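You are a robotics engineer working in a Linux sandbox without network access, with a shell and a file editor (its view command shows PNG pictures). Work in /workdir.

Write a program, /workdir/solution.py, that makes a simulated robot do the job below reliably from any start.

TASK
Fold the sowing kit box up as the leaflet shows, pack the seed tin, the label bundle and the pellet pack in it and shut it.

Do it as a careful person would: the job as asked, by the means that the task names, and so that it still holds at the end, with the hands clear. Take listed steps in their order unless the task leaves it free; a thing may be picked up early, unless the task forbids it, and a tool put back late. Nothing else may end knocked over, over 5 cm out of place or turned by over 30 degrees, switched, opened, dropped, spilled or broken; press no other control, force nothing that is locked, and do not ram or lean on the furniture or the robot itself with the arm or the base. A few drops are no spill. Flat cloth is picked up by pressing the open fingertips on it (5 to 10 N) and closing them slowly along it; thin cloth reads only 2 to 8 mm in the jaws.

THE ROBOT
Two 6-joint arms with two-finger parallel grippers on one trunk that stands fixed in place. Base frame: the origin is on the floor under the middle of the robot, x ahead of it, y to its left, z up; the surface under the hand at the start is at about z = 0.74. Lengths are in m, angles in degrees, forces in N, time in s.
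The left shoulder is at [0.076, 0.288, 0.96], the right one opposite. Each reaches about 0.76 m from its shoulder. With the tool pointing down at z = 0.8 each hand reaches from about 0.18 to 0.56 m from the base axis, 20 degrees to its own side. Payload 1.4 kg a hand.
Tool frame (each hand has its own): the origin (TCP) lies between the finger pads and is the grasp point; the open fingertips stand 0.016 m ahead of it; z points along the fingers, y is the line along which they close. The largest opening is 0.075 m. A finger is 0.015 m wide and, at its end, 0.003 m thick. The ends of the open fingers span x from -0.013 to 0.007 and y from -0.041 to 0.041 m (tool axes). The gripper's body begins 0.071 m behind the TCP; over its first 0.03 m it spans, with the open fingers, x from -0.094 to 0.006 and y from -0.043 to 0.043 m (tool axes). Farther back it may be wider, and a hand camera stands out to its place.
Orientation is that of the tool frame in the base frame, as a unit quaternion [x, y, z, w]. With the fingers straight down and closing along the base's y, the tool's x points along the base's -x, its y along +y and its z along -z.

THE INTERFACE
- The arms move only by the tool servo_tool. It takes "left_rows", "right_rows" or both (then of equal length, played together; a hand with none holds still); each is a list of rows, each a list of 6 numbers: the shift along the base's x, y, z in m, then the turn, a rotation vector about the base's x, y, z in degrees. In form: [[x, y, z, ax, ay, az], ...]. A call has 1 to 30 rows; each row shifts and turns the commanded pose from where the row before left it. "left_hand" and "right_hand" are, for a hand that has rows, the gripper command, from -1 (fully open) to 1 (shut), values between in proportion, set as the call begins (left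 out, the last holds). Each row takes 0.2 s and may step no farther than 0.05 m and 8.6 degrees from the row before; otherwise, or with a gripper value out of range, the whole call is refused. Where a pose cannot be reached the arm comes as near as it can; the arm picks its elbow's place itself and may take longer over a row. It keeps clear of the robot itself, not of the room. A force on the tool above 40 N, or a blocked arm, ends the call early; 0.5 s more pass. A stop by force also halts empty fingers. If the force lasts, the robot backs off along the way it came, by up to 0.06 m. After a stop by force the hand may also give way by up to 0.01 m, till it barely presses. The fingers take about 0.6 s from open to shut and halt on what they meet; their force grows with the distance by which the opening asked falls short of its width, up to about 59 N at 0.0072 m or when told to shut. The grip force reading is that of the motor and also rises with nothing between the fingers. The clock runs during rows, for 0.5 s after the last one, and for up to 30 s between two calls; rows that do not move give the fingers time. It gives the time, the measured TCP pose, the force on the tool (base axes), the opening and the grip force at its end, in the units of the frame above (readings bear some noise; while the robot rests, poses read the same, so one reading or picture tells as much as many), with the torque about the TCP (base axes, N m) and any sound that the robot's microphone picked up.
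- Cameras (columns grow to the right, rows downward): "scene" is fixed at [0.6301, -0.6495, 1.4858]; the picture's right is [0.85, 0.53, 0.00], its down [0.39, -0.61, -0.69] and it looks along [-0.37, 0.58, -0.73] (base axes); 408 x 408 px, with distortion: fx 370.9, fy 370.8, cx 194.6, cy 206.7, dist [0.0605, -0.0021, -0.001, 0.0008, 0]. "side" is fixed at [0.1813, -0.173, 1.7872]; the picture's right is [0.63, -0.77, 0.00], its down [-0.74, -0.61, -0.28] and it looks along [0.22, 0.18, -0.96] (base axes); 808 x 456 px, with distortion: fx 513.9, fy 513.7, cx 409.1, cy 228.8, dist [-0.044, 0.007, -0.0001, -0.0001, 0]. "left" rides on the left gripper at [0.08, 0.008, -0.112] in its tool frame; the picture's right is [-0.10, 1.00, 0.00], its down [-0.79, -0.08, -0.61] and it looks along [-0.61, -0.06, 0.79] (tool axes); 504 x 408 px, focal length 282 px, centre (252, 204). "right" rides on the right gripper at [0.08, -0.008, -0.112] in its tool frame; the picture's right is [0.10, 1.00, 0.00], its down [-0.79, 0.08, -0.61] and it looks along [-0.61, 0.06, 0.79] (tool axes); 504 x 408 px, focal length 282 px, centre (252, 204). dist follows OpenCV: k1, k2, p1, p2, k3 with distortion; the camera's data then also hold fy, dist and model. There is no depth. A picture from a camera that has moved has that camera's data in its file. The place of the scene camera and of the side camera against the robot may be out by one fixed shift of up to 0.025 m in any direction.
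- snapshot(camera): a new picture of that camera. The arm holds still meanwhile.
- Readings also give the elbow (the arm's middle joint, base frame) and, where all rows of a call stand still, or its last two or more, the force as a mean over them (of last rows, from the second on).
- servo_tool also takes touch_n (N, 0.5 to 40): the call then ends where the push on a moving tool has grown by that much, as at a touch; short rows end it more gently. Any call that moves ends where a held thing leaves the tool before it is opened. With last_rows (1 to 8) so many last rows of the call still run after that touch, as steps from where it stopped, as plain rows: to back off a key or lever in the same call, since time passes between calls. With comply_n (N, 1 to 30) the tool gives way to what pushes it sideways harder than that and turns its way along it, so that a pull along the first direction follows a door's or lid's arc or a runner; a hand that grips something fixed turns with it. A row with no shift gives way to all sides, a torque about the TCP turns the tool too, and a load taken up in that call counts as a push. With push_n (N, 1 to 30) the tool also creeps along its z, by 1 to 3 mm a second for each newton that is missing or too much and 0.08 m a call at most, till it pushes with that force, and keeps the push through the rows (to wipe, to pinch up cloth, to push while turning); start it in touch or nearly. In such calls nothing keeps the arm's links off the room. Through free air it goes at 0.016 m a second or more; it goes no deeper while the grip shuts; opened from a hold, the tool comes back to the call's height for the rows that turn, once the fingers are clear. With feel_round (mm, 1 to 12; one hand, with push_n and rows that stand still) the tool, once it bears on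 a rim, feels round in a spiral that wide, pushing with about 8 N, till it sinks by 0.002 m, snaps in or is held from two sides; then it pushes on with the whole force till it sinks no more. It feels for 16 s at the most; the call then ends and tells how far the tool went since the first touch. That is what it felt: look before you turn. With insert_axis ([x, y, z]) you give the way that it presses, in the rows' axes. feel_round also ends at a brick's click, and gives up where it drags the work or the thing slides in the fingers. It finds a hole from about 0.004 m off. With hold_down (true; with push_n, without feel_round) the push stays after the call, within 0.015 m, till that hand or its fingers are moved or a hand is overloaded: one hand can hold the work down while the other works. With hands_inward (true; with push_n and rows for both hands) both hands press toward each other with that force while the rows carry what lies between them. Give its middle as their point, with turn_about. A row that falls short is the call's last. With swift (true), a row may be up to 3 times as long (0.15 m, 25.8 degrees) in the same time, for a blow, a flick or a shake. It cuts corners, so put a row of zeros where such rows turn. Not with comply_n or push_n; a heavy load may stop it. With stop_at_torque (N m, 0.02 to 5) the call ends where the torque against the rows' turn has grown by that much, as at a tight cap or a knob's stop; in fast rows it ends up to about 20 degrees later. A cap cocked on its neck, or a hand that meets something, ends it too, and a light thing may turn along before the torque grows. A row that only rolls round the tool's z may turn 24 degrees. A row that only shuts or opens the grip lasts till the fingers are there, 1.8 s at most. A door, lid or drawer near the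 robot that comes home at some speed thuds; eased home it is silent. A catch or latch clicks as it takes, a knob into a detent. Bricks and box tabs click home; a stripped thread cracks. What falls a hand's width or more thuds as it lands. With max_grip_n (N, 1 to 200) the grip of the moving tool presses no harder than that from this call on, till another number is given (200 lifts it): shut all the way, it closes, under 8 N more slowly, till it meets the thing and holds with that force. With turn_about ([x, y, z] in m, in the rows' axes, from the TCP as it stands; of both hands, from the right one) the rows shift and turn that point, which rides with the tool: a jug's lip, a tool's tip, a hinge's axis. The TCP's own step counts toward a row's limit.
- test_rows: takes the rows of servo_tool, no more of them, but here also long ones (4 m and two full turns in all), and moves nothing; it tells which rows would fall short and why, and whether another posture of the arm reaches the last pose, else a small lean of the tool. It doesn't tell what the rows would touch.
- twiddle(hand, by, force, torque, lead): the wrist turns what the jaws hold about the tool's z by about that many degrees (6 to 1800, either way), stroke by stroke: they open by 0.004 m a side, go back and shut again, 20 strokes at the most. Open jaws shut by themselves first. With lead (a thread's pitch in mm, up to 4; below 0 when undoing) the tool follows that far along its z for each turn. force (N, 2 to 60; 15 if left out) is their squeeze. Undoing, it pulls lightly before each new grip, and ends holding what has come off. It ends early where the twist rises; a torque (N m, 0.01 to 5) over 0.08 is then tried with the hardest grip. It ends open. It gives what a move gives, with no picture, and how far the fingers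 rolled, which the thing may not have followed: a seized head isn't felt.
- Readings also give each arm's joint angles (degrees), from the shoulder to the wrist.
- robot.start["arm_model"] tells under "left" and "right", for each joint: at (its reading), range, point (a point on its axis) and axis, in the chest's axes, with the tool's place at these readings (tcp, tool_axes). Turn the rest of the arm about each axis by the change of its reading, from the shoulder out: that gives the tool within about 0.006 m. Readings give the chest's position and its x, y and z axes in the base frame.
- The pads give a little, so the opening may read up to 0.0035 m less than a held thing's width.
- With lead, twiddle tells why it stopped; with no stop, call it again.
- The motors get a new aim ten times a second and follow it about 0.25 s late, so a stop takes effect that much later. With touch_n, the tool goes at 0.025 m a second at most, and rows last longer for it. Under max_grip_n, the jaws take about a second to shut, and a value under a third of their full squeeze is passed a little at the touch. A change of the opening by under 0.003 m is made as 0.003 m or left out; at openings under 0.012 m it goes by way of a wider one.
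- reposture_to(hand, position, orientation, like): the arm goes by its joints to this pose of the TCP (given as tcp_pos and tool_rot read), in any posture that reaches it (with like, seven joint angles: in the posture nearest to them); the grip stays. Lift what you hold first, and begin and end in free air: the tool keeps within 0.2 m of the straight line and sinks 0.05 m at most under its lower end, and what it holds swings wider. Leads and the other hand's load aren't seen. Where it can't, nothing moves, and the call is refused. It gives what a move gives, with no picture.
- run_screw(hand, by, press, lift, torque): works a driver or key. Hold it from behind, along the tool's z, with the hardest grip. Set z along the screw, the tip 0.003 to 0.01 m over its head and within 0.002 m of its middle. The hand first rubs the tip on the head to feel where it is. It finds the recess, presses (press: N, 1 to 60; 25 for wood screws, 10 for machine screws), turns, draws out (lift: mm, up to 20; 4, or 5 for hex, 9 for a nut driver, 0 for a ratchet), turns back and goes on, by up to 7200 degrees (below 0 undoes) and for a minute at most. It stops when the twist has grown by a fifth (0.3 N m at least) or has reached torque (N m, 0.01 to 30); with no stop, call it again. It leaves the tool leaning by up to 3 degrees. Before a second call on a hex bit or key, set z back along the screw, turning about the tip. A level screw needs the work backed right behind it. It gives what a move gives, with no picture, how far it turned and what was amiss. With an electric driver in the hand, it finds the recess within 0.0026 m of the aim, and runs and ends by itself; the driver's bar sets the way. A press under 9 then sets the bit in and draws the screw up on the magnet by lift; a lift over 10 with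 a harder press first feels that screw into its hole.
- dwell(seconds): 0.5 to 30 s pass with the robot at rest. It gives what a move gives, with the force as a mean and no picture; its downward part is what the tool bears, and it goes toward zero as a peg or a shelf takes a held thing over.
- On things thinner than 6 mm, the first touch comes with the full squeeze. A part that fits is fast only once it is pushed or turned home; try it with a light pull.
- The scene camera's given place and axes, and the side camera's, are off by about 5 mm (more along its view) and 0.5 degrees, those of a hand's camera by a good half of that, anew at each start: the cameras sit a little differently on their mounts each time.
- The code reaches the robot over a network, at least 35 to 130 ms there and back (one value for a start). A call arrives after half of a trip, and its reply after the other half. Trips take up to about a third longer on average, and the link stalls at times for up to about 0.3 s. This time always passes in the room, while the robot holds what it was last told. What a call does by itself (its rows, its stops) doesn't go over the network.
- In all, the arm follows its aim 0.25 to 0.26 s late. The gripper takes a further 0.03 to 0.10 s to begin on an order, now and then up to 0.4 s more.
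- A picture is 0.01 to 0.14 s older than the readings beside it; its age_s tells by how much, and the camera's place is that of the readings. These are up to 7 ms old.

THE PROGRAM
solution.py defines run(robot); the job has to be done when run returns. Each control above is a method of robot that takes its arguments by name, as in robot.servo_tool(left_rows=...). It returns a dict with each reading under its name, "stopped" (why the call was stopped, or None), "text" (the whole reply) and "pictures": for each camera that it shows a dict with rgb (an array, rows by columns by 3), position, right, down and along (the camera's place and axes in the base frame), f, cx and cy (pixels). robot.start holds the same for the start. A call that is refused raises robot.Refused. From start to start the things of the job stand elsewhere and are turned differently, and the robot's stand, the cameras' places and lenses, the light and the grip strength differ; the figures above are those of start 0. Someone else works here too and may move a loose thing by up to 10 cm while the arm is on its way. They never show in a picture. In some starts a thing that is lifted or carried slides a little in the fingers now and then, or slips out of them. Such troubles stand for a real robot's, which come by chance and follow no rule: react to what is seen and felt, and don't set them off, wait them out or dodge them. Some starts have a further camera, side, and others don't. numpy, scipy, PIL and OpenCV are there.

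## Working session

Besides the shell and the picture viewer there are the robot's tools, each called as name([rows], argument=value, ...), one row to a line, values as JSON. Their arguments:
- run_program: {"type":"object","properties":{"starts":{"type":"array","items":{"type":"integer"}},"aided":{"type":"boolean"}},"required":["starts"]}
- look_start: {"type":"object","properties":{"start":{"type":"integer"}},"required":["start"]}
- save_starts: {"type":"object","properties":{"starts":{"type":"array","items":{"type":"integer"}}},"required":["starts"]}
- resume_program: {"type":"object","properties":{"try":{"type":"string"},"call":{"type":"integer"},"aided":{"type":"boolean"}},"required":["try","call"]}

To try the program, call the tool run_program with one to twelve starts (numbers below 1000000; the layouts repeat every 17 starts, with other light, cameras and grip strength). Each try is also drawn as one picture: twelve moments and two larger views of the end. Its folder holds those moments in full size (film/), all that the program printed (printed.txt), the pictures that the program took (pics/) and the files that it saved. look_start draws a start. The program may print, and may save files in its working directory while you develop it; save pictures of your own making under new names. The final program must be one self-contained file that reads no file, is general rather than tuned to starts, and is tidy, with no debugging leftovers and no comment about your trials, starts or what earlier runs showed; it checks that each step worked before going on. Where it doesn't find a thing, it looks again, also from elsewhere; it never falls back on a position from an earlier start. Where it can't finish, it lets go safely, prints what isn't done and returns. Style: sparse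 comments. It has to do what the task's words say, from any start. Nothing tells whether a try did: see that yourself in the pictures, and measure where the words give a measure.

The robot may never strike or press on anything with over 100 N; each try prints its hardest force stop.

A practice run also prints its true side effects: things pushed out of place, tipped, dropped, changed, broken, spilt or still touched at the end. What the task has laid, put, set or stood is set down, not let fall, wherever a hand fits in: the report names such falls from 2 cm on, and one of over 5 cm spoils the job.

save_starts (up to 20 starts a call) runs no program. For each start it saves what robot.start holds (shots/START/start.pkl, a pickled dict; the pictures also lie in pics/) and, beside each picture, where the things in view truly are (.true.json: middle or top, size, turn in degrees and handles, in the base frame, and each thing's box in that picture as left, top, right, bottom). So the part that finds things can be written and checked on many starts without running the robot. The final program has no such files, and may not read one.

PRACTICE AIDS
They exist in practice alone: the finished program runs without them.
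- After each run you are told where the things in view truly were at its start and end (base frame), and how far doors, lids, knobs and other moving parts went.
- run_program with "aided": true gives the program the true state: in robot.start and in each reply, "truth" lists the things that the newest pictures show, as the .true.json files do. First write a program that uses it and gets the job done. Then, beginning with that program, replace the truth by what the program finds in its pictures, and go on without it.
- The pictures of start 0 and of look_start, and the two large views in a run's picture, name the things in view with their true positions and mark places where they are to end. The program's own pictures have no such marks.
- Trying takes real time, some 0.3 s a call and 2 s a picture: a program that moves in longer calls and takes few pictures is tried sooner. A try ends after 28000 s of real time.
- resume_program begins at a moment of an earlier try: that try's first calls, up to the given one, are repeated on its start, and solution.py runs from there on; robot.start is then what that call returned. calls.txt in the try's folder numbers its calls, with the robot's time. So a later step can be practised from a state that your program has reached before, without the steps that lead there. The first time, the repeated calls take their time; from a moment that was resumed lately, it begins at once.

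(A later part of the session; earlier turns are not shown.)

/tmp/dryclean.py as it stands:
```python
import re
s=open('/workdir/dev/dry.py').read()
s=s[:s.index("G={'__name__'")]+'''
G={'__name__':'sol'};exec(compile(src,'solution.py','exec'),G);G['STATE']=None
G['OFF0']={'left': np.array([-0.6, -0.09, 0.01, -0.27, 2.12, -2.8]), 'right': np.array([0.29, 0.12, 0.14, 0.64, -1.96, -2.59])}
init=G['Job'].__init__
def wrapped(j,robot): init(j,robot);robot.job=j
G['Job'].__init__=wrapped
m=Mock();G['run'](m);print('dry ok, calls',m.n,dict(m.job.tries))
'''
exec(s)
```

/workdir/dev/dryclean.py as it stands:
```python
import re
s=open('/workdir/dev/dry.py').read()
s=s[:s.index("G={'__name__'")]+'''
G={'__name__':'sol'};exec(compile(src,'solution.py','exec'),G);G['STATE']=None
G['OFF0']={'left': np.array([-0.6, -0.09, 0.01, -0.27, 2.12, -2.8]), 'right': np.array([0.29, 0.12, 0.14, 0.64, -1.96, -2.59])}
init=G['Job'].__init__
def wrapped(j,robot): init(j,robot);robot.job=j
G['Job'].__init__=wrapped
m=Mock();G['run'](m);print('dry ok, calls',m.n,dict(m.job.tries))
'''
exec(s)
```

```bash
cd /workdir && ls && wc -l src/*.py && python dev/build.py && wc -l solution.py && cp solution.py /tmp/clean_b.py && python dev/dryclean.py 0 | tail -5
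```

```text
__pycache__
dev
mk
o
oe
of
pics
rl
runs
seg
shots
solution.py
src
ss
start0
sx
tr.py
   180 src/a_kin.py
   195 src/b_box.py
   138 src/c_arms.py
   453 src/d_eyes.py
   139 src/e_job.py
   438 src/f_two.py
   235 src/g_lid.py
   213 src/h_items.py
    99 src/i_look.py
   162 src/j_main.py
  2252 total
2224 lines, longest 199
2223 solution.py
Not done: could not slide the box within reach (every try failed), nor what follows it.
dry ok, calls 1028 {'put the label bundle aside': 1, 'slide the box within reach': 31, 'measure the blank': 1, 'lift the left side': 1, ('left side', 'right', 1): 1, 'lift the right side': 1, ('right side', 'right', -1): 1, 'fold the left side up': 1, 'fold the right side up': 1, 'lift the inner wall': 1, ('inner wall', 'right', -1): 1, 'turn the left front ear in': 1, 'turn the right front ear in': 1, 'turn the left back ear in': 1, 'turn the right back ear in': 1, 'fold the front wall up': 1, 'push the left side upright': 1, 'push the right side upright': 1, 'roll the front wall over the ears': 1, 'click the tabs home': 4, 'lift the left lid wing': 1, ('left lid wing', 'left', -1): 1}
```

```bash
cd /workdir && cat src/f_two.py
```

```text
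    def stances(self, hand, spots, states, press):
        """Ways to press on the card with shut fingers, the best first: quality, joints, footing, place, axes and corner."""
        places = self.box.world(vec(*[(*spot, CARD)[:3] for spot in spots]))
        q, margin = ik(hand, places[:, None] - apply(UPRIGHT, LOWEST), UPRIGHT)
        spot, i = np.nonzero((margin > 7) & (self.on_table(places) > 0.015)[:, None])
        q = q[spot, i]
        room = np.minimum(np.minimum(margin[spot, i] - 4, 20), self.rooms(hand, q, 0, raised(states)))
        quality = room - 0.3 * spot - 8 * (1 + UPRIGHT[i, 2, 2]) - np.maximum(press - most_press(hand, q, LOWEST[i]), 0)
        best = np.argsort(np.where(room > 3, -quality, np.inf))[:min((room > 3).sum(), 300)]
        return quality[best], q[best], vec(*[footing(s[:2]) for s in spots])[spot[best]], places[spot[best]], UPRIGHT[i[best]], LOWEST[i[best]]

    def pair(self, works, spots, states, press, push, what):
        """The best way for one hand to work while the other holds against its push.
        Works are (room, cost, hand, joints, aimed joints, width, result)."""
        best, result, holds = -np.inf, None, {}
        works = [(room, cost + self.whim(), *rest) for room, cost, *rest in works]
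        for room, cost, hand, q, aims, width, value in sorted(works, key=lambda w: w[1] - worth(w[0]))[:120]:
            other = OTHER[hand]
            if worth(room) - cost <= best:
                break
            if other not in holds:
                quality, joints, levers, *stance = self.stances(other, spots, states, press)
                aimed = pressing(other, *stance, press, -0.65 * push * (1, 1, 0))
                holds[other] = np.minimum(quality, joint_room(aimed) + 4), arm_spheres(other, joints, 0), arm_spheres(other, aimed, 0), levers, stance
            quality, spheres, aimed, levers, (places, R, corners) = holds[other]
            middle = fk(hand, q)[0].mean(0)
            twist = np.abs(np.cross(middle - places, push)[:, 2]) * 0.085 / levers
            crossed = np.maximum(SIDE[hand] * (places[:, 1] - middle[1]) + 0.04, 0)
            merit = 0.4 * quality - 240 * np.maximum(twist - 0.25, 0) ** 2 - 100 * crossed - 8 - cost
            k = np.flatnonzero(worth(room) + merit > best)
            if len(k):
                way = np.vstack([q, *[moved(hand, q[n], 0.06 * EZ) for n in (0, len(q) // 2)]])
                gap = np.minimum(sphere_gap(arm_spheres(hand, way, width), spheres[k]).min(0) - 0.012,
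                                 sphere_gap(arm_spheres(hand, aims, width), aimed[k]).min(0) + 0.002)
                total = worth(np.minimum(500 * gap, room)) + merit[k]
                if total.max() > best:
                    best, i = total.max(), k[np.argmax(total)]
                    result = value, (other, places[i], R[i], corners[i], press)
        if result is None:
            raise OutOfReach(f'no way to reach {what} with both hands')
        return result

    def hold(self, hand, place, R, point, press):
        arms = self.arms
        self.travel(hand, solve(hand, place + 0.07 * EZ, R, point), 0)
        lead = arms.settle(hand, place + 0.008 * EZ, R, point, 0.003)
        arms.move(hand, solve(hand, place + lead, R, point, -3 * EZ), step=0.004)
        place = np.r_[arms.point(hand, point)[:2], place[2]]
        arms.move(hand, pressing(hand, place, R, point, press), step=0.012)
        self.holder = hand, place, R, point, press
        self.held_at = arms.point(hand, point)

    def let_go(self):
        if not self.holder:
            return
        hand, place, R, point, _ = self.holder
        self.holder = None
        place = np.r_[self.arms.point(hand, point)[:2], place[2]]
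        self.arms.move(hand, [solve(hand, place + h * EZ, R, point) for h in (0, 0.02, 0.07)], step=0.02)

    def slid(self):
        hand, _, _, point, _ = self.holder
        return (self.arms.point(hand, point) - self.held_at) * (1, 1, 0)

    def bear(self, hand, path, push, width=None, share=0.65, **options):
        """Moves the working hand while the holding one takes up its push."""
        other, place, R, corner, press = self.holder
        paths = {hand: path, other: [pressing(other, place, R, corner, press, -share * push * (1, 1, 0))]}
        self.arms.run(paths, None if width is None else {hand: width}, **{'step': 0.012, **options})

    def follow(self, hand, places, R, point, forces, widths=None, limit=14, stride=0.008, free=None, **options):
        """Leads a point of the tool along places on the box, a stride ahead of where it has got to.
        Along the free directions it keeps up the force and lets the card decide the place."""
        arms = self.arms
        way = np.r_[0, np.cumsum(np.linalg.norm(np.diff(places, axis=0), axis=1))]
        lead, felt, goal, stuck, off = np.zeros(6), forces[0], 0, 0, np.zeros(3)
        friction, limit = arms.force(hand, point[0]), max(limit, min(5 + 2.5 * self.attempt, 15))
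        for _ in range(int(2 * way[-1] / stride) + 6):
            aim = solve(hand, places[goal] + off + self.slid(), R[goal], point[goal], forces[goal]) + lead
            self.bear(hand, [aim], felt, None if widths is None else widths[goal], **options)
            here, felt = arms.point(hand, point[goal]) - self.slid(), arms.force(hand, point[goal])
            at = np.argmin(np.linalg.norm(places - here, axis=1))
            say('      err', goal, at, fmt((places[goal] - here) @ self.box.axes * 1e3, 0), 'slid', fmt(self.slid() @ self.box.axes * 1e3, 0), 'ff', fmt(forces[goal] @ self.box.axes), 'felt', fmt(felt @ self.box.axes))
            stuck += min(np.linalg.norm(felt), np.linalg.norm(felt - friction)) > limit or -felt[2] > most_press(hand, arms.joints(hand), point[goal]) - 1
            if way[at] > way[-1] - 0.0015 or stuck > 1:
                break
            if not stuck:
                if free is not None:
                    off = free[at] * np.clip(free[at] @ (here - places[at]), -0.008, 0.008)
                lead += 0.75 * (solve(hand, places[goal] + off + self.slid(), R[goal], point[goal]) - arms.joints(hand))
                goal = min(np.searchsorted(way, way[at] + stride), len(way) - 1)
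        return at

    def touching(self, box, name, spot, R, shape):
        """Where the tool must be to touch the outer face of a panel with its nose over a spot; and the point that touches."""
        outline, (axes, t) = PANELS[name][3], box.frames()[name]
        local = axes.T @ R
        p = np.r_[spot, 0] - local @ shape[0]
        points = p[:, None] + shape @ np.swapaxes(local, 1, 2)
        over = ((points[..., :2] > outline.min(0) - 0.007) & (points[..., :2] < outline.max(0) + 0.007)).all(-1)
        depth = np.where(over, points[..., 2], -1)
        p[:, 2] -= depth.max(1)
        weight = np.exp((depth - depth.max(1, keepdims=True)) / 0.0005)
        return p @ axes.T + t, (weight @ shape) / weight.sum(1, keepdims=True)

    def pushing(self, box, creases, place):
        """The force at a place that holds these creases as the box has them."""
        levers = [np.cross(axis, place - point) for point, axis in map(box.hinge, creases)]
        moments = [self.box.spring(n, box.angles[n]) for n in creases]
        return np.linalg.lstsq(np.r_[levers, 0.006 * np.eye(3)], np.r_[moments, 0, 0, 0], rcond=None)[0]

    def take_hold(self, stance):
        self.park(OTHER[stance[0]])
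        self.hold(*stance)

    def push(self, name, states, spot, spots, press=20, limit=14, tilts=(0, 15, 30, 42), seconds=0):
        """Pushes a panel through these states with shut fingers."""
        box, arms = self.box, self.arms
        angles = vec(*[s.angles[name] for s in states])
        way = box.hinge(name)[1][2]
        turns = (0, 0.45, 0.8) if abs(way) > 0.5 else (0,)
        azimuth, tilt, spin, turn = grid(range(0, 360, 45), tilts, range(0, 360, 30), turns)
        shape, works = finger_points(0), []
        for hand in HANDS:
            keep = np.arange(len(spin))
            score = np.full(len(spin), 20.0)
            cost = 0.08 * tilt
            joints = np.zeros((len(spin), 6, 6))
            for k, n in enumerate(np.linspace(0, len(states) - 1, 6).round().astype(int)):
                R = leaning(azimuth[keep], tilt[keep], spin[keep] + way * turn[keep] * angles[n])
                p, point = self.touching(states[n], name, spot, R, shape)
                joints[keep, k], margin = ik(hand, p, R)
                ok = margin > 4
                keep, margin, point = keep[ok], margin[ok], point[ok]
                room = self.rooms(hand, joints[keep, k], 0, states[n].slabs([name]), tip=-1)
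                score[keep] = np.minimum(score[keep], np.minimum(margin, room))
                stand_off = apply(R[ok], point - NOSE) @ states[n].frames()[name][0][:, 2]
                cost[keep] += (140 if k < 4 else 50) * np.maximum(stand_off - 0.008, 0)
                keep = keep[score[keep] > 2]
            works += [(score[i], cost[i], hand, joints[i], joints[i], 0, (hand, i)) for i in keep]
        middle = states[len(states) // 2]
        place = middle.frames()[name][0] @ np.r_[spot, 0] + middle.frames()[name][1]
        (hand, i), stance = self.pair(works, spots, states[::len(states) // 4], press, self.pushing(middle, [name], place), 'the ' + name)
        say(name, hand, azimuth[i], tilt[i], spin[i], turn[i], 'hold', stance[0], fmt(box.local(stance[1]) * 1e3), fmt(-stance[2][:, 2], 2))
        R = leaning(azimuth[i], tilt[i], spin[i] + way * turn[i] * angles)
        p, point = map(np.concatenate, zip(*[self.touching(s, name, spot, r[None], shape) for s, r in zip(states, R)]))
        places = p + apply(R, point)
        say('   contact', fmt(np.linalg.norm(point - NOSE, axis=1)[::6] * 1e3, 0), fmt([1e3 * (r @ (c - NOSE)) @ s.frames()[name][0][:, 2] for r, c, s in zip(R, point, states)][::6], 0))
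        forces = [0.8 * self.pushing(s, [name], c) for s, c in zip(states, places)]
        self.take_hold(stance)
        start = places[0] - 0.016 * states[0].frames()[name][0][:, 2]
        self.travel(hand, solve(hand, start + 0.05 * EZ, R[0], point[0]), 0)
        arms.move(hand, solve(hand, start, R[0], point[0]), step=0.015)
        self.follow(hand, places, R, point, forces, limit=limit)
        if seconds:
            arms.call('dwell', seconds=seconds)
        back = np.flatnonzero(angles > rest_after(angles[-1]) - 35)[::-4]
        path = [solve(hand, places[k], R[k], point[k]) for k in back]
        last = back[-1]
        away = places[last] - 0.008 * states[last].frames()[name][0][:, 2]
        arms.move(hand, path + [solve(hand, away + h * EZ, R[last], point[last]) for h in (0, 0.05)], step=0.02)

    def fold_ear(self, name, bend, spots, seconds=0):
        box = self.box
        side, crease, out, _ = PANELS[name]
        spot = vec(np.sign(crease[0]) * 0.099, crease[1] + 0.044 * out[1])
        states = [box.bent({name: a, side: np.interp(a, (0, 40, 150), (box.angles[side], min(box.angles[side], 81), min(box.angles[side], 81) - 4))}) for a in np.linspace(box.angles[name], bend, 49)]
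        self.push(name, states, spot, spots, seconds=seconds)
        self.box = box.bent({name: rest_after(bend)})

    def right_side(self, name, spots):
        """Pushes a side in till its ears stand on the base."""
        box = self.box
        states = [box.bent({name: a}) for a in np.linspace(min(box.angles[name], 85), 107, 13)]
        self.push(name, states, vec(np.sign(PANELS[name][1][0]) * 0.118, 0), spots, 14, 8, (0, 15, 30))
        self.righted.add(name)
        self.box = box.bent({name: 90})

    def astride_works(self, out, states, places, rolls, points, widths, forces, skip, cost=0.0):
        """The ways to lead a finger along places with the jaws across a crease."""
        works = []
        for hand, flip, lean in itertools.product(HANDS, (1, -1), range(-40, 41, 10)):
            R, point = self.astride_tool(out, rolls, points, flip, lean)
            q, margin = ik(hand, places - apply(R, point), R)
            if margin.min() > 3:
                aims = solve(hand, places, R, point, forces)
                room = min(self.rooms(hand, a, w, s.slabs(skip)) for a, w, s in zip(q, widths, states))
                room = min(room, margin.min(), joint_room(aims).min() + 4, 500 * trunk_gap(arm_spheres(hand, aims, WIDE)).min() + 4, 20)
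                works.append((room, 0.15 * abs(lean) + cost, hand, q, aims, np.mean(widths), (hand, flip, lean)))
        return works

    def astride_tool(self, out, rolls, points, flip, lean):
        corner = low_corner(self.box.axes @ astride(out, 0, lean, flip))
        return self.box.axes @ astride(out, rolls, lean, flip), points * (1, flip, 1) + corner * EX

    def edge_path(self, name, states, spot, rolls, widths, bites):
        """How the outer finger carries a flap by its edge through these states, its tip so far below that edge."""
        out, frames = PANELS[name][2], [s.frames()[name] for s in states]
        edge = edge_of(name) + spot * np.cross(out, EZ)
        edges, radial = vec(*[t + R @ edge for R, t in frames]), vec(*[R @ out for R, _ in frames])
        slope = wrap(np.degrees(np.arctan2(radial[:, 2], radial @ self.box.axes @ out)) - 90) + 90
        floor = TABLE + np.where(self.on_table(edges) < -0.01, -0.007, 0.004)
        bites = np.minimum(bites, np.where(slope < 90, (edges[:, 2] - floor) / cosd(rolls), 1))
        down = np.where((slope > 90 + rolls)[:, None], radial, rot(self.box.hinge(name)[1], rolls) @ EZ)
        return edges - bites[:, None] * down, np.c_[0 * widths, widths / 2, 0 * widths + TIP], edges, radial

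    def wall_path(self, name, angles, spot, last_roll):
        states = [self.box.bent({name: a}) for a in angles]
        rolls, widths = np.interp(angles, (3, 17, 50, 130), (-16, -10, -10, last_roll)), np.interp(angles, (3, 17, 45, 90), (0.06, 0.05, 0.05, 0.02))
        places, points, edges, radial = self.edge_path(name, states, spot, rolls, widths, np.interp(angles, (80, 130), (0.015, 0.008)))
        forces = vec(*[0.8 * self.pushing(s, [name], p) for s, p in zip(states, edges)])
        return (states, places, rolls, points, widths, forces - np.interp(angles, (20, 55), (5, 0))[:, None] * radial), radial

    def fold_over(self, name, bend, spots, holds, seconds=0):
        """Bends a flap whose edge is off the table right over, so that it springs back to upright."""
        arms, out = self.arms, PANELS[name][2]
        works = []
        for spot, last_roll in itertools.product(spots, (-25, -10, 10)):
            path, _ = self.wall_path(name, np.linspace(self.box.angles[name], bend, 7), spot, last_roll)
            found = self.astride_works(out, *path, self.box.flat() + [name], 0.05 * abs(last_roll + 10) + 40 * abs(spot - spots[0]))
            works += [(*w[:6], (*w[6], spot, last_roll)) for w in found]
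        (hand, flip, lean, spot, last_roll), stance = self.pair(works, holds, path[0], 20, path[5][1], 'the ' + name)
        say(name, hand, flip, lean, spot, last_roll, 'hold', stance[0], fmt(self.box.local(stance[1]) * 1e3), fmt(-stance[2][:, 2] @ self.box.axes, 2))
        self.take_hold(stance)
        angles = np.linspace(self.box.angles[name], bend, 61)
        (_, places, rolls, points, widths, forces), radial = self.wall_path(name, angles, spot, last_roll)
        R, point = self.astride_tool(out, rolls, points, flip, lean)
        self.come_to(hand, places[0] + 0.01 * self.box.axes @ out, R[0], point[0], widths[0])
        at = self.follow(hand, places, R, point, forces, widths, limit=27, free=radial * np.interp(angles, (35, 60), (1, 0))[:, None])
        if seconds:
            arms.call('dwell', seconds=seconds)
        back = np.flatnonzero((angles > min(rest_after(angles[at]) - 15, angles[at] - 8)) & (angles <= angles[at]))[::-4]
        self.leave(hand, places[back], R[back], point[back], 0.04)
        self.box = self.box.bent({name: max(rest_after(angles[at]), self.box.angles[name])})

    def come_to(self, hand, place, R, point, width):
        self.travel(hand, solve(hand, place + self.slid() + 0.06 * EZ, R, point), width)
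        self.arms.settle(hand, place + self.slid(), R, point, 0.003)

    def leave(self, hand, places, R, point, width=None):
        path = [solve(hand, p + self.slid(), r, c) for p, r, c in zip(places, R, point)]
        self.bear(hand, path + [solve(hand, places[-1] + self.slid() + 0.055 * EZ, R[-1], point[-1])], np.zeros(3), width, step=0.02)

    def front(self, wall, over):
        top = np.interp(over, (0, 55, 120, 180), (0, 10, 68, 85))
        return self.box.but(front_wall=wall, wall_top=top, inner_wall=over - top)

    def raise_front(self, holds):
        angles = self.box.angles
        first, begun = angles['front wall'], angles['wall top'] + angles['inner wall']
        wall = np.linspace(first, 92, 61)
        states = [self.front(a, np.interp(a, (first, first + 12, 92), (begun, max(begun, 42), max(begun, 58)))) for a in wall]
        rolls, widths = 0 * wall - 25, 0 * wall + 0.04
        places, points, edges, _ = self.edge_path('inner wall', states, 0, rolls, widths, np.interp(wall, (40, 70), (0.026, 0.018)))
        forces = vec(*[0.8 * self.pushing(s, FRONT, p) for s, p in zip(states, edges)])
        path = [a[::10] for a in (states, places, rolls, points, widths, forces)]
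        (hand, flip, lean), stance = self.pair(self.astride_works(-EY, *path, FRONT), holds, path[0], 14, forces[30], 'the front wall')
        say('front', hand, flip, lean, 'hold', stance[0], fmt(self.box.local(stance[1]) * 1e3), fmt(-stance[2][:, 2] @ self.box.axes, 2))
        self.take_hold(stance)
        R, point = self.astride_tool(-EY, rolls, points, flip, lean)
        self.come_to(hand, places[0] - 0.012 * self.box.axes[:, 1], R[0], point[0], 0.04)
        at = self.follow(hand, places, R, point, forces, widths, limit=9, stride=0.012)
        back = np.arange(at, min(at - 1, 14), -4)
        self.leave(hand, places[back], R[back], point[back])
        self.box, self.righted = self.front(rest_after(wall[at]), 25), set()

    def roll_path(self):
        """The inner fingertip bears on the inner wall while the outer finger comes to back the front wall.
        A wall that is curled already is first pushed upright by the outer finger."""
        angles, axes = self.box.angles, self.box.axes
        first, begun = angles['front wall'], angles['wall top'] + angles['inner wall']
        curled = begun > 75
        bent = min(begun, 125) if curled else max(begun + 22, 50)
        over = np.r_[np.interp(range(30), (18, 29), (min(begun, bent), bent)), np.linspace(bent, 150, 32)[1:]]
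        wall = np.interp(over, (55, 85, 125, 145), (91, 85, 85, 89))
        wall[:30] = np.linspace(first, wall[29], 30)
        rolls = np.interp(over, (100, 150), (-25, 0))
        states = [self.front(a, b) for a, b in zip(wall, over)]
        places = self.on_panel(states, 'inner wall', np.interp(over, (50, 150), (-0.15, -0.17)))
        jaws = axes @ astride(-EY, rolls, 0, 1)
        outside = np.stack([self.on_panel(states, 'front wall', 0 * wall + y) for y in np.linspace(-0.08, -0.1255, 24)], 1)
        spans = (outside - places[:, None]) @ jaws
        widths = np.where(spans[..., 2] < 0.003, spans[..., 1], 0).max(1)
        inward = np.interp(range(61), (0, 22, 31, 45, 60), (0.5, 5 if curled else 1.8, 5, 3.5, 2.5))
        press = np.interp(over - over[0], (0, 25, 50), (0, 4, 7.5)) * np.interp(over, (90, 150), (1, 0.55))
        forces = np.c_[0 * over, inward, -press] @ axes.T
        if curled:
            tips = self.on_panel(states, 'front wall', 0 * wall - 0.115)
            share = np.interp(range(61), (29, 40), (1, 0))
            places += share[:, None] * (tips - WIDE * jaws[..., 1] - places)
            widths += share * (WIDE - widths)
        else:
            widths = np.maximum(widths, np.interp(over, (90, 135), (0.056, 0.03), right=0))
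        points = np.c_[0 * widths, -widths / 2 - np.interp(over, (60, 120), (0.003, 0)), 0 * widths + TIP]
        return (states, places, rolls, points, widths, forces), over

    def roll_front(self, holds):
        """Rolls the wall over the ears, squeezes it shut and rocks it, lightly held, till its tabs drop into their slots."""
        arms, box = self.arms, self.box
        whole, over = self.roll_path()
        _, places, rolls, points, widths, forces = whole
        rocked = self.front(90, 180), box.world(vec(0, -0.078, 0.022)), 20, TIP * EZ, 0.02, -6 * EZ
        path = [np.array([*a[::10], last]) for a, last in zip(whole, rocked)]
        works = [(w[0], 4 * w[1], *w[2:]) for w in self.astride_works(-EY, *path, FRONT + ['left front ear', 'right front ear', 'base'])]
        (hand, flip, lean), stance = self.pair(works, holds, path[0], 14, path[5][3], 'the front wall')
        say('roll', hand, flip, lean, 'hold', stance[0], fmt(self.box.local(stance[1]) * 1e3), fmt(-stance[2][:, 2] @ self.box.axes, 2))
        self.take_hold(stance)
        self.righted = set()
        R, point = self.astride_tool(-EY, rolls, points, flip, lean)
        self.come_to(hand, places[0] - 0.027 * box.axes[:, 1] + 0.004 * EZ, R[0], point[0], widths[0])
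        at = self.follow(hand, places, R, point, forces, widths, limit=18, max_grip_n=22)
        if over[at] < 108:
            back = np.arange(at, -1, -5)
            self.leave(hand, places[back], R[back], point[back], WIDE)
            return
        place = box.world(vec(0, -0.0732, np.clip(arms.point(hand, NOSE)[2] - TABLE, 0.017, 0.022))) + self.slid()
        self.bear(hand, [solve(hand, place, R[-1], NOSE, -2 * EZ)] * 5, np.zeros(3), 0, max_grip_n=50)
        squeezed = arms.jaws(hand, 0, 50)
        say('  squeezed', round(squeezed * 1e3, 1))
        if 0.004 < squeezed < 0.025:
            self.rock(hand)
        place, axes = arms.point(hand, NOSE), arms.pose(hand)[1]
        arms.move(hand, [solve(hand, place, axes, NOSE)] * 3, 0.06, max_grip_n=200)
        arms.move(hand, solve(hand, place + 0.07 * EZ, rot(box.hinge('front wall')[1], -10) @ R[-1], NOSE), step=0.015)
        self.box = box.bent(ROLLED)

    def rock(self, hand):
        """Leans the jaws inward with the rolled wall in them, which draws its inner half down."""
        arms, axis, pivot = self.arms, self.box.hinge('front wall')[1], NOSE - 0.017 * EZ
        place, R = arms.point(hand, pivot), arms.pose(hand)[1]
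        arms.jaws(hand, 0, 32)
        for roll in (5, 10, 15, 20, 24, 28):
            self.bear(hand, [solve(hand, place, rot(axis, roll) @ R, pivot, -min(roll / 1.5, 8) * EZ)] * 2, np.zeros(3))
            if arms.clicks > 1:
                break
        arms.move(hand, solve(hand, place, rot(axis, roll) @ R, pivot, -2 * EZ))
        arms.move(hand, arms.aimed(hand), arms.width(hand) + 0.005, max_grip_n=200)

    def seat_front(self):
        """Presses on top of the rolled wall, so that its tabs click home."""
        if self.attempt > 1:
            self.roll_front(INSIDE)
        for x in (0, -0.045, 0.045):
            if self.arms.clicks < 2:
                self.let_go()
                self.press_wall(self.box.world(vec(x, -0.072, 0.052)))

    def press_wall(self, place):
        box, options = self.box, []
        for hand, azimuth, tilt, spin in itertools.product(HANDS, range(0, 360, 45), (0, 10, 20), (90, 270)):
            R = box.axes @ leaning(azimuth, tilt, spin)
            q, margin = ik(hand, place - R @ NOSE, R)
            keywords = dict(width=0, other=arm_spheres(OTHER[hand], PARK[OTHER[hand]], WIDE))
            options.append((0.3 * tilt + max(25 - most_press(hand, q, NOSE), 0), hand, q[None], margin, keywords, (hand, R)))
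        hand, R = self.choose(options, 'the top of the front wall')
        self.take_hold((hand, place, R, NOSE, 6))
        for press in (12, 19, 26):
            self.arms.move(hand, pressing(hand, self.holder[1], R, NOSE, press), step=0.012)

    def overhang(self, name):
        return -self.on_table(self.box.world(edge_of(name)))

    def lift_edge(self, name, spots):
        """One fingertip pins the card at a crease while the other catches the flap's edge and rolls it up."""
        arms, box = self.arms, self.box
        _, crease, out, _ = PANELS[name]
        reach, outward = reach_of(name), box.axes @ out
        width, span = reach + 0.015, reach * cosd(box.angles[name]) - 0.005
        parked = {h: arm_spheres(OTHER[h], PARK[OTHER[h]], WIDE) for h in HANDS}
        if -0.02 < self.overhang(name) < 0.005:
            raise OutOfReach(f'the {name} ends at the edge of the table')

        def pad(R, flip, opening, share=1.0):
            return vec(low_corner(R), -flip * (opening / 2 + 0.001) * (2 * share - 1), TIP)

        options = []
        for hand, flip, lean, spot, top in itertools.product(HANDS, (1, -1), range(-28, 29, 7), spots, (55, 48, 42)):
            place = box.world(crease + spot * np.cross(out, EZ) - 0.003 * out + CARD / 2 * EZ)
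            R = box.axes @ astride(out, np.linspace(-3, top, 4), lean, flip)
            point = pad(R[0], flip, width)
            q, margin = ik(hand, place - R @ point, R)
            if margin.min() > 2 and self.on_table(place) > 0.016:
                aims = pressing(hand, place, R, point, 20)
                margin = min(margin.min(), joint_room(aims).min() + 3, 500 * trunk_gap(arm_spheres(hand, aims, WIDE)).min())
                weak = max(19 - most_press(hand, q[0], point), 0)
                cost = lean ** 2 / 40 + 30 * abs(spot - spots[0]) + 1.5 * weak + (55 - top) ** 2 / 30 + 4 * self.tries[name, hand, flip]
                keywords = dict(width=width, slabs=box.slabs(box.flat() + [name]), other=parked[hand])
                options.append((cost, hand, q, margin + 7 * (margin > 3), keywords, (hand, flip, lean, top, place)))
        hand, flip, lean, top, place = self.choose(options, 'the ' + name)
        say('lift', name, hand, flip, lean, top, fmt(box.local(place) * 1e3))
        way, axis, level = (name, hand, flip), box.hinge(name)[1], box.axes @ astride(out, -2.8, lean, flip)
        trim, grip, inset = LIFTS[self.tries[way] % len(LIFTS)]
        R, target = rot(axis, trim) @ level, place - inset * outward
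        self.tries[way] += 1

        def at(place, roll, opening, press, share=1.0):
            axes, point = rot(axis, roll) @ R, pad(R, flip, opening, share)
            return pressing(hand, place + axes @ (point - pad(R, flip, opening)), axes, point, press)

        def anchor():
            return arms.point(hand, pad(R, flip, arms.width(hand)))

        self.park(OTHER[hand])
        self.travel(hand, at(target + 0.06 * EZ, 0, width, 0), width)
        # The fingertips creep toward the robot as they come to bear, and the inner one must stay short of the crease.
        aim = target + 0.004 * min(outward[0], 0) * outward
        for left in (2, 1, 0):
            lead = arms.settle(hand, aim + 0.008 * EZ, R, pad(R, flip, width))
            arms.move(hand, at(aim + lead, 0, width, 2), step=0.004)
            place = np.r_[anchor()[:2], place[2]]
            arms.move(hand, at(place, 0, width, 19, 0.7), step=0.012)
            past = (anchor() - target) @ outward
            say('  past', round(past * 1e3, 1))
            if -0.004 < past < 0.003 or not left:
                break
            aim = aim - past * outward
            arms.move(hand, [at(place + h * EZ, 0, width, 0) for h in (0, 0.02)], step=0.012)
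        for _ in range(2):
            askew = rotvec(arms.pose(hand)[1] @ level.T) @ axis - 0.4 - trim
            say('  askew', round(askew, 1))
            if abs(askew) > 1.2:
                R = rot(axis, -np.clip(askew, -2.5, 2.5)) @ R
                arms.move(hand, at(place, 0, width, 19, 0.7), step=0.012)
        place = np.r_[anchor()[:2], place[2]] + 0.004 * outward
        arms.move(hand, [at(place, 0, span, 19, 0.7)] * 3, span, step=0.003, max_grip_n=26)
        say('  closed', round(arms.width(hand) * 1e3, 1), round(arms.reading[hand + '_grip_force']), 'asked', round(span * 1e3, 1))
        arms.move(hand, [at(anchor(), 0, span, 19, 0.85)] * 3, 0, max_grip_n=grip)
        held = arms.width(hand)
        say('  shut', round(held * 1e3, 1), round(arms.reading[hand + '_grip_force']), 'askew', round(rotvec(arms.pose(hand)[1] @ level.T) @ axis, 1))
        place, roll = anchor(), (top + 3) * (held > span - 0.005)
        arms.move(hand, [at(place, a, held, 19) for a in np.linspace(0, roll, 14)[1:]])
        say('  rolled', round(arms.width(hand) * 1e3, 1), round(arms.reading[hand + '_grip_force']))
        arms.move(hand, at(anchor(), roll, held, 5), min(arms.width(hand) + 0.004, WIDE), step=0.012, max_grip_n=200)
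        arms.move(hand, [at(anchor(), roll, width, 3)] * 2, width)
        place = anchor() - 0.004 * outward
        arms.move(hand, [at(place + h * EZ, roll * share, width, 0) for h, share in ((0.006, 1), (0.012, 0.6), (0.03, 0.2), (0.07, 0))])
        self.box = box.bent({name: 17})
```

```bash
cd /workdir && cat src/j_main.py && cat src/e_job.py
```

```text
    def go_home(self):
        if self.box.angles['front wall'] > 80:
            return self.tow(self.home)
        flat = [n for n in self.box.flat() if n != 'wall top']
        spots = [s for n, s in DRAG_SPOTS if n in flat and self.on_table(vec(self.box.world(vec(*s, 0)), self.home.world(vec(*s, 0)))).min() > 0.012]
        self.shift(self.home, spots)

    def astray(self):
        return max(abs(self.box.x - self.home.x) / 0.008, abs(self.box.y - self.home.y) / 0.018, abs(wrap(self.box.yaw - self.home.yaw)) / 3.5)

    def ears(self, end, least, *arguments):
        for word in HANDS:
            name = f'{word} {end} ear'
            if self.box.angles[name] < (least if self.tries[f'turn the {name} in'] < 3 else 62):
                yield f'turn the {name} in', functools.partial(self.fold_ear, name, *arguments), [name], [f'{word} side']

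    def too_low(self, name, way):
        """Whether no finger gets under a flap as it lies, or has just failed to."""
        return self.box.angles[name] < (18 if self.doing == f'fold the {name} {way}' else 11)

    def steps(self):
        """What is still to do, in order: what it is called, the action, the creases it changes and those it may stir."""
        a, do = self.box.angles, functools.partial
        sides = [('left', -1), ('right', 1)]
        walls = ['left side', 'right side']
        rolled = a['front wall'] > 80
        flat = bool(a['back wall'] + a['lid'] < 12)
        if a['back wall'] + a['lid'] > 166 and a['lid flap'] > 45:
            return
        for name in SIZES:
            if name not in self.items and not self.calibrated and self.tries[f'find the {name}'] < 2:
                yield f'find the {name}', do(self.search, name), None, None
        for name, item in self.items.items():
            if flat and not (rolled and self.packed(name)) and self.in_the_way(item):
                yield f'put the {name} aside', do(self.put_aside, name), [], []
        crowded = any(slab_gap(item.points(), self.box.slabs(), 0.03) < 0.025 for item in self.items.values() if not self.packed(item.name))
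        if self.astray() > (1 if crowded or not self.calibrated else 1.6 if rolled else 3) * max(self.slides - 2, 1):
            yield 'slide the box within reach', self.go_home, [], []
        if not self.calibrated:
            yield 'measure the blank', self.calibrate, None, None
        if not rolled:
            for name in walls:
                if self.too_low(name, 'up'):
                    yield f'lift the {name}', do(self.lift_edge, name, [0, 0.03, -0.03]), [name], []
            for word, s in sides:
                name, holds = f'{word} side', [(s * x, y) for y in (0.03, -0.03, 0.06, -0.06, 0.1, -0.1) for x in (-0.01, -0.04)]
                if a[name] < (40 if max(a[f'{word} front ear'], a[f'{word} back ear']) > 30 else 86 if self.tries[f'fold the {name} up'] < 3 else 65):
                    yield f'fold the {name} up', do(self.fold_over, name, 168, [0, 0.03, -0.03], holds, 12), family(name), []
            if sum(a[name] for name in FRONT) < 11:
                yield 'lift the inner wall', do(self.lift_edge, 'inner wall', [0, 0.02, -0.02]), ['inner wall'], FRONT[:1]
            yield from self.ears('front', 62, 155, [(0, 0.06), (0, 0.1), (0, 0.15), (0, 0.2)])
            yield from self.ears('back', 82, 160, [(0, -0.1), (0, -0.15)] if a['front wall'] < 10 else FLOOR, 20)
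            down = a['front wall'] < 30 and a['wall top'] + a['inner wall'] < 75
            for name in walls:
                if name not in self.righted and (a[name] < 78 or not down):
                    yield f'push the {name} upright', do(self.right_side, name, INSIDE + [(0, 0.1), (0, 0.15)]), [], family(name)
            if down:
                yield 'fold the front wall up', do(self.raise_front, INSIDE), ['front wall', 'inner wall'], walls
            yield 'roll the front wall over the ears', do(self.roll_front, INSIDE), FRONT, walls
        if self.arms.clicks < 2 and self.tries['click the tabs home'] < 4:
            yield 'click the tabs home', self.seat_front, FRONT, []
        floor = [(*self.box.local(item.place)[:2], CARD + item.size[2]) for item in self.items.values() if self.packed(item.name)] or FLOOR
        if a['back wall'] < 15:
            yield from self.ears('back', 80, 160, floor + [(0, 0.18)] * flat, 20)
        if flat:
            for word, s in sides:
                name = f'{word} lid wing'
                if self.too_low(name, 'in'):
                    yield f'lift the {name}', do(self.lift_edge, name, [-s * 0.013, s * 0.012]), [name], []
            if self.too_low('lid flap', 'in'):
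                yield 'lift the lid flap', do(self.lift_edge, 'lid flap', [0, 0.02, -0.02]), ['lid flap'], []
            for word, s in sides:
                name, holds = f'{word} lid wing', [(s * x, y) for y in (0.135, 0.16, 0.11) for x in (-0.06, -0.035, 0)]
                if a[name] < 90:
                    yield f'fold the {name} in', do(self.fold_over, name, 176, [-s * 0.013, s * 0.012], holds, 12), [name], []
            if a['lid flap'] < 45:
                yield 'fold the lid flap in', do(self.fold_over, 'lid flap', 120, [0, 0.03, -0.03], [(0, 0.14), (0, 0.16), (0, 0.11)]), ['lid flap'], []
            yield 'lift the lid', do(self.lift_lid, floor), ['back wall', 'lid'], ['lid flap']
        failures = self.tries['shut the lid']
        if self.tries['crease the lid flap'] < (failures + 2 if a['lid flap'] < 42 else failures // 4):
            yield 'crease the lid flap', do(self.crease_flap, floor), ['back wall', 'lid', 'lid flap'], []
        if max(a['back wall'], a['lid']) < 22 or not self.tries['fold the back wall up']:
            yield 'fold the back wall up', do(self.raise_back, floor), ['back wall', 'lid'], ['lid flap']
        for name in SIZES:
            if name not in self.items:
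                yield f'find the {name}', do(self.search, name), None, None
            if not self.packed(name):
                yield f'pack the {name}', do(self.pack, name), [], []
        yield 'shut the lid', self.shut_lid, ['back wall', 'lid', 'lid flap'], []

    def recover(self):
        """Lets go of whatever the hands hold and takes them up out of the way."""
        arms = self.arms
        arms.fleeing, self.holder = True, None
        for hand in HANDS:
            with contextlib.suppress(Trouble):
                q = arms.joints(hand)
                p, R = fk(hand, q)
                arms.move(hand, q, step=0.02)
                if arms.reading[hand + '_grip_force'] > 4 and arms.width(hand) > 0.002:
                    if self.taken and p[2] > TABLE + 0.02:
                        with contextlib.suppress(Trouble):
                            arms.move(hand, moved(hand, q, (TABLE + 0.012 - p[2]) * EZ), step=0.005, touch_n=6)
                        q = arms.joints(hand)
                    arms.jaws(hand, min(arms.width(hand) + (0.012 if self.taken else 0.045), WIDE))
                if p[2] < TABLE + 0.12:
                    back = moved(hand, q, -0.05 * R[:, 2])
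                    arms.move(hand, [back, moved(hand, back, 0.05 * EZ)], step=0.015)
        for hand in HANDS:
            with contextlib.suppress(Trouble):
                self.park(hand)
        arms.fleeing = False

    def persist(self, action, *arguments):
        for self.attempt in (1, 2, 3):
            try:
                return action(*arguments)
            except Trouble as trouble:
                say('TROUBLE', trouble)
                if self.attempt == 3:
                    raise
                self.recover()

    def work(self):
        self.persist(self.survey)
        tries = self.tries
        while step := next(self.steps(), None):
            self.doing, action, changed, loose = step
            tries[self.doing] += 1
            self.slides = self.slides + 1 if action == self.go_home else 0
            if tries[self.doing] > (30 if self.slides else 10):
                raise Trouble('every try failed')
            self.attempt = 1 if self.slides else tries[self.doing]
            say('STEP', self.doing, tries[self.doing])
            try:
                action()
            except OutOfReach as trouble:
                say('REACH', trouble)
                if self.astray() < 1:
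                    self.home = self.homes()[tries[self.doing] % 5]
                changed, loose = [], []
                try:
                    self.go_home()
                except Trouble:
                    self.recover()
            except Trouble as trouble:
                say('TROUBLE', trouble)
                self.recover()
            if changed is not None:
                self.persist(self.look, changed, loose)
        for hand in HANDS:
            self.park(hand)


def run(robot):
    job = Job(robot)
    try:
        job.work()
    except Trouble as trouble:
        job.recover()
        print(f'Not done: could not {job.doing} ({trouble}), nor what follows it.')


PARK = {'left': vec(15, 0, 100, 60, 0, 0), 'right': vec(-15, 0, 100, 60, 0, 0)}
FRONT = ['front wall', 'wall top', 'inner wall']
ROLLED = {'front wall': 90, 'wall top': 80, 'inner wall': 100, 'left front ear': 90, 'right front ear': 90}
SPRUNG_BACK = 52
NOSE = vec(0.0015, 0, TIP)
CORNERS = np.array([NOSE + (x, y, 0) for x in (-0.0055, 0.0055) for y in (-0.003, 0.003)])
GRASP = vec(0, 0, 0.012)
GRIP = 18
SLIP = 0.26
# Ways to pinch a flat flap, tried in turn: added roll in degrees, grip, and how much farther in the inner finger is set.
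LIFTS = [(0, 15, 0), (0.4, 15, 0.003), (-0.4, 17, 0.002), (0, 12, 0.004)]
INSIDE = [(0, 0.04), (0.03, 0.04), (-0.03, 0.04), (0, 0.025), (0, 0.055)]
FLOOR = [(0, -0.015), (0, -0.03), (0, 0), (0.02, -0.02), (-0.02, -0.02)]
DRAG_SPOTS = [('base', (0, 0)), ('lid', (0, 0.2)), ('front wall', (0, -0.1)), ('inner wall', (0, -0.155)), ('lid', (0, 0.25)),
              ('back wall', (0, 0.1)), ('lid', (0.05, 0.2)), ('lid', (-0.05, 0.2)), ('base', (0.04, -0.02)), ('base', (-0.04, -0.02))]
PLACES = {'seed tin': (-0.037, -0.014, 0), 'label bundle': (0, 0.041, 0), 'pellet pack': (0.028, -0.017, 90)}


def astride(out, roll, lean, flip):
    """Tool axes with the jaws across a crease: rolled about it and leant along it."""
    along = np.cross(out, EZ)
    z = -EZ * cosd(lean) + along * sind(lean)
    return rot(along, roll) @ np.c_[np.cross(flip * out, z), flip * out, z]


def leaning(azimuth, tilt, spin):
    """Tool axes with the fingers down and the hand leant toward an azimuth."""
    return rot(EZ, azimuth) @ rot(EY, tilt) @ rot(EZ, spin - azimuth) @ DOWN


def upright_axes():
    R = leaning(*grid(range(0, 360, 45), (0, 15, 30, 42), range(0, 360, 30)))
    return R[np.unique(np.round(R.reshape(-1, 9), 3) + 0.0, axis=0, return_index=True)[1]]


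UPRIGHT = upright_axes()
LOWEST = CORNERS[np.argmin(UPRIGHT[:, 2] @ CORNERS.T, axis=1)]


def low_corner(R):
    return 0.0015 + np.clip(-R[2, 0] * 0.05, -0.0055, 0.0055)


def moved(hand, q, shift):
    """Joint angles with the tool shifted, or raised at the shoulder where that is out of reach."""
    p, R = fk(hand, q)
    there, margin = ik(hand, p + shift, R)
    return there if margin > 1 else np.clip(q + vec(0, -150, 0, 0, 0, 0) * shift[2], *LIMITS.T)


def worth(room):
    """The first millimetres of room count most, and with none it cannot be done."""
    return np.where(room > 0, 20 * np.tanh(np.maximum(room, 0) / 9), -np.inf)


def cheapest_climb(costs):
    """The cheapest way through rows of costs that never goes to a lower column: its columns and its cost."""
    totals = list(itertools.accumulate(costs, lambda before, row: np.minimum.accumulate(before) + row))
    columns = [costs.shape[1] - 1]
    for total in totals[::-1]:
        columns.append(np.argmin(total[:columns[-1] + 1]))
    return columns[:0:-1], totals[-1].min()


class Job:
    def __init__(self, robot):
        self.arms = Arms(robot)
        self.eyes = Eyes(self.arms)
        self.box = Box(0.4, 0.15, 0)
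        self.leaflet = Leaflet(vec(0.53, -0.15, TABLE), vec(0.53, 0.6, TABLE))
        self.table, self.home, self.items = None, None, {}
        self.holder, self.held_at, self.taken = None, None, None
        self.tries, self.calibrated, self.doing = collections.Counter(), False, 'find the box'
        self.slides, self.attempt, self.dice, self.righted = 0, 1, np.random.default_rng(0), set()

    def rooms(self, hand, q, width, slabs=(), tip=0.012):
        """How much room each posture leaves to the trunk, the table, the leaflet and the things, in steps of 2 mm."""
        p, R = fk(hand, q)
        spheres = arm_spheres(hand, q, width)
        gap = np.minimum(trunk_gap(spheres), (spheres[..., 18:, 2] - spheres[..., 18:, 3]).min(-1) - TABLE)
        shape = hand_points(hand, round(width, 3))
        shape = shape[shape[:, 2] < TIP - tip]
        points = p[..., None, :] + shape @ np.swapaxes(R, -1, -2)
        gap = np.minimum(gap, ((points[..., 2] - TABLE) / np.clip((TIP - shape[:, 2]) / 0.1, 0.12, 1)).min(-1))
        gap = np.minimum(gap, self.leaflet.gap(spheres))
        slabs = list(slabs) + [item.slab() for name, item in self.items.items() if name != self.taken and not (self.taken and self.packed(name))]
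        return 500 * np.minimum(gap, 3 * (slab_gap(points, slabs) - 0.002))

    def room(self, hand, q, width, slabs=(), other=None, tip=0.012):
        other = self.arms.spheres(OTHER[hand]) if other is None else other
        return min(self.rooms(hand, q, width, slabs, tip).min(), 500 * sphere_gap(arm_spheres(hand, q, width), other).min())

    def whim(self):
        """A cost that makes a new try go about it in another way."""
        return self.dice.uniform(0, 4 * min(self.attempt - 1, 3))

    def choose(self, options, what):
        """The option with most room. Each is (cost, hand, joints, margin, keywords for room, result)."""
        best, result = -np.inf, None
        options = [(cost + self.whim(), *rest) for cost, *rest in options]
        for cost, hand, q, margin, keywords, value in sorted(options, key=lambda o: o[0] - min(o[3], 20)):
            if min(margin, 20) - cost <= best or margin < 2:
                continue
            room = min(margin, 20, self.room(hand, q, **keywords))
            if room > 0 and room - cost > best:
                best, result = room - cost, value
        if result is None:
            raise OutOfReach(f'no way to reach {what}')
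        return result

    def travel(self, hand, goal, width=None, rest=0):
        """Through free air to the joint angles of the goal."""
        arms = self.arms
        start = arms.aimed(hand)
        opening = max(arms.width(hand), width or 0)

        aside = 0.07 * SIDE[hand] * EY
        vias = [[], [PARK[hand]]] + [[moved(hand, goal, aside + (x, 0, 0.03))] for x in (0, -0.05, 0.05)]
        best = None
        for height, via in itertools.product((0, 0.04, 0.08, 0.14), vias):
            knots = [start, moved(hand, start, height * EZ), *via, moved(hand, goal, height * EZ), goal]
            path = np.vstack([np.linspace(a, b, int(np.abs(b - a).max() / 5) + 2)[1:] for a, b in zip(knots, knots[1:])])
            room = min(self.room(hand, path, opening, self.box.slabs(), tip=-0.1), 12)
            if best is None or room - 0.03 * len(path) > best[0]:
                best = room - 0.03 * len(path), path, room
            if room == 12:
                break
        ends = self.room(hand, vec(start, goal), opening, self.box.slabs(), tip=-0.1)
        if best[2] < min(ends, 0) - 1:
            raise Trouble(f'no free way for the {hand} hand')
        arms.move(hand, np.vstack([best[1]] + [goal] * rest), width, step=0.045, turn=8, max_grip_n=200)

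    def park(self, hand):
        if np.abs(self.arms.aimed(hand) - PARK[hand]).max() > 3:
            self.travel(hand, PARK[hand])
        if self.arms.adrift[hand]:
            self.arms.rehome(hand, PARK[hand])
```

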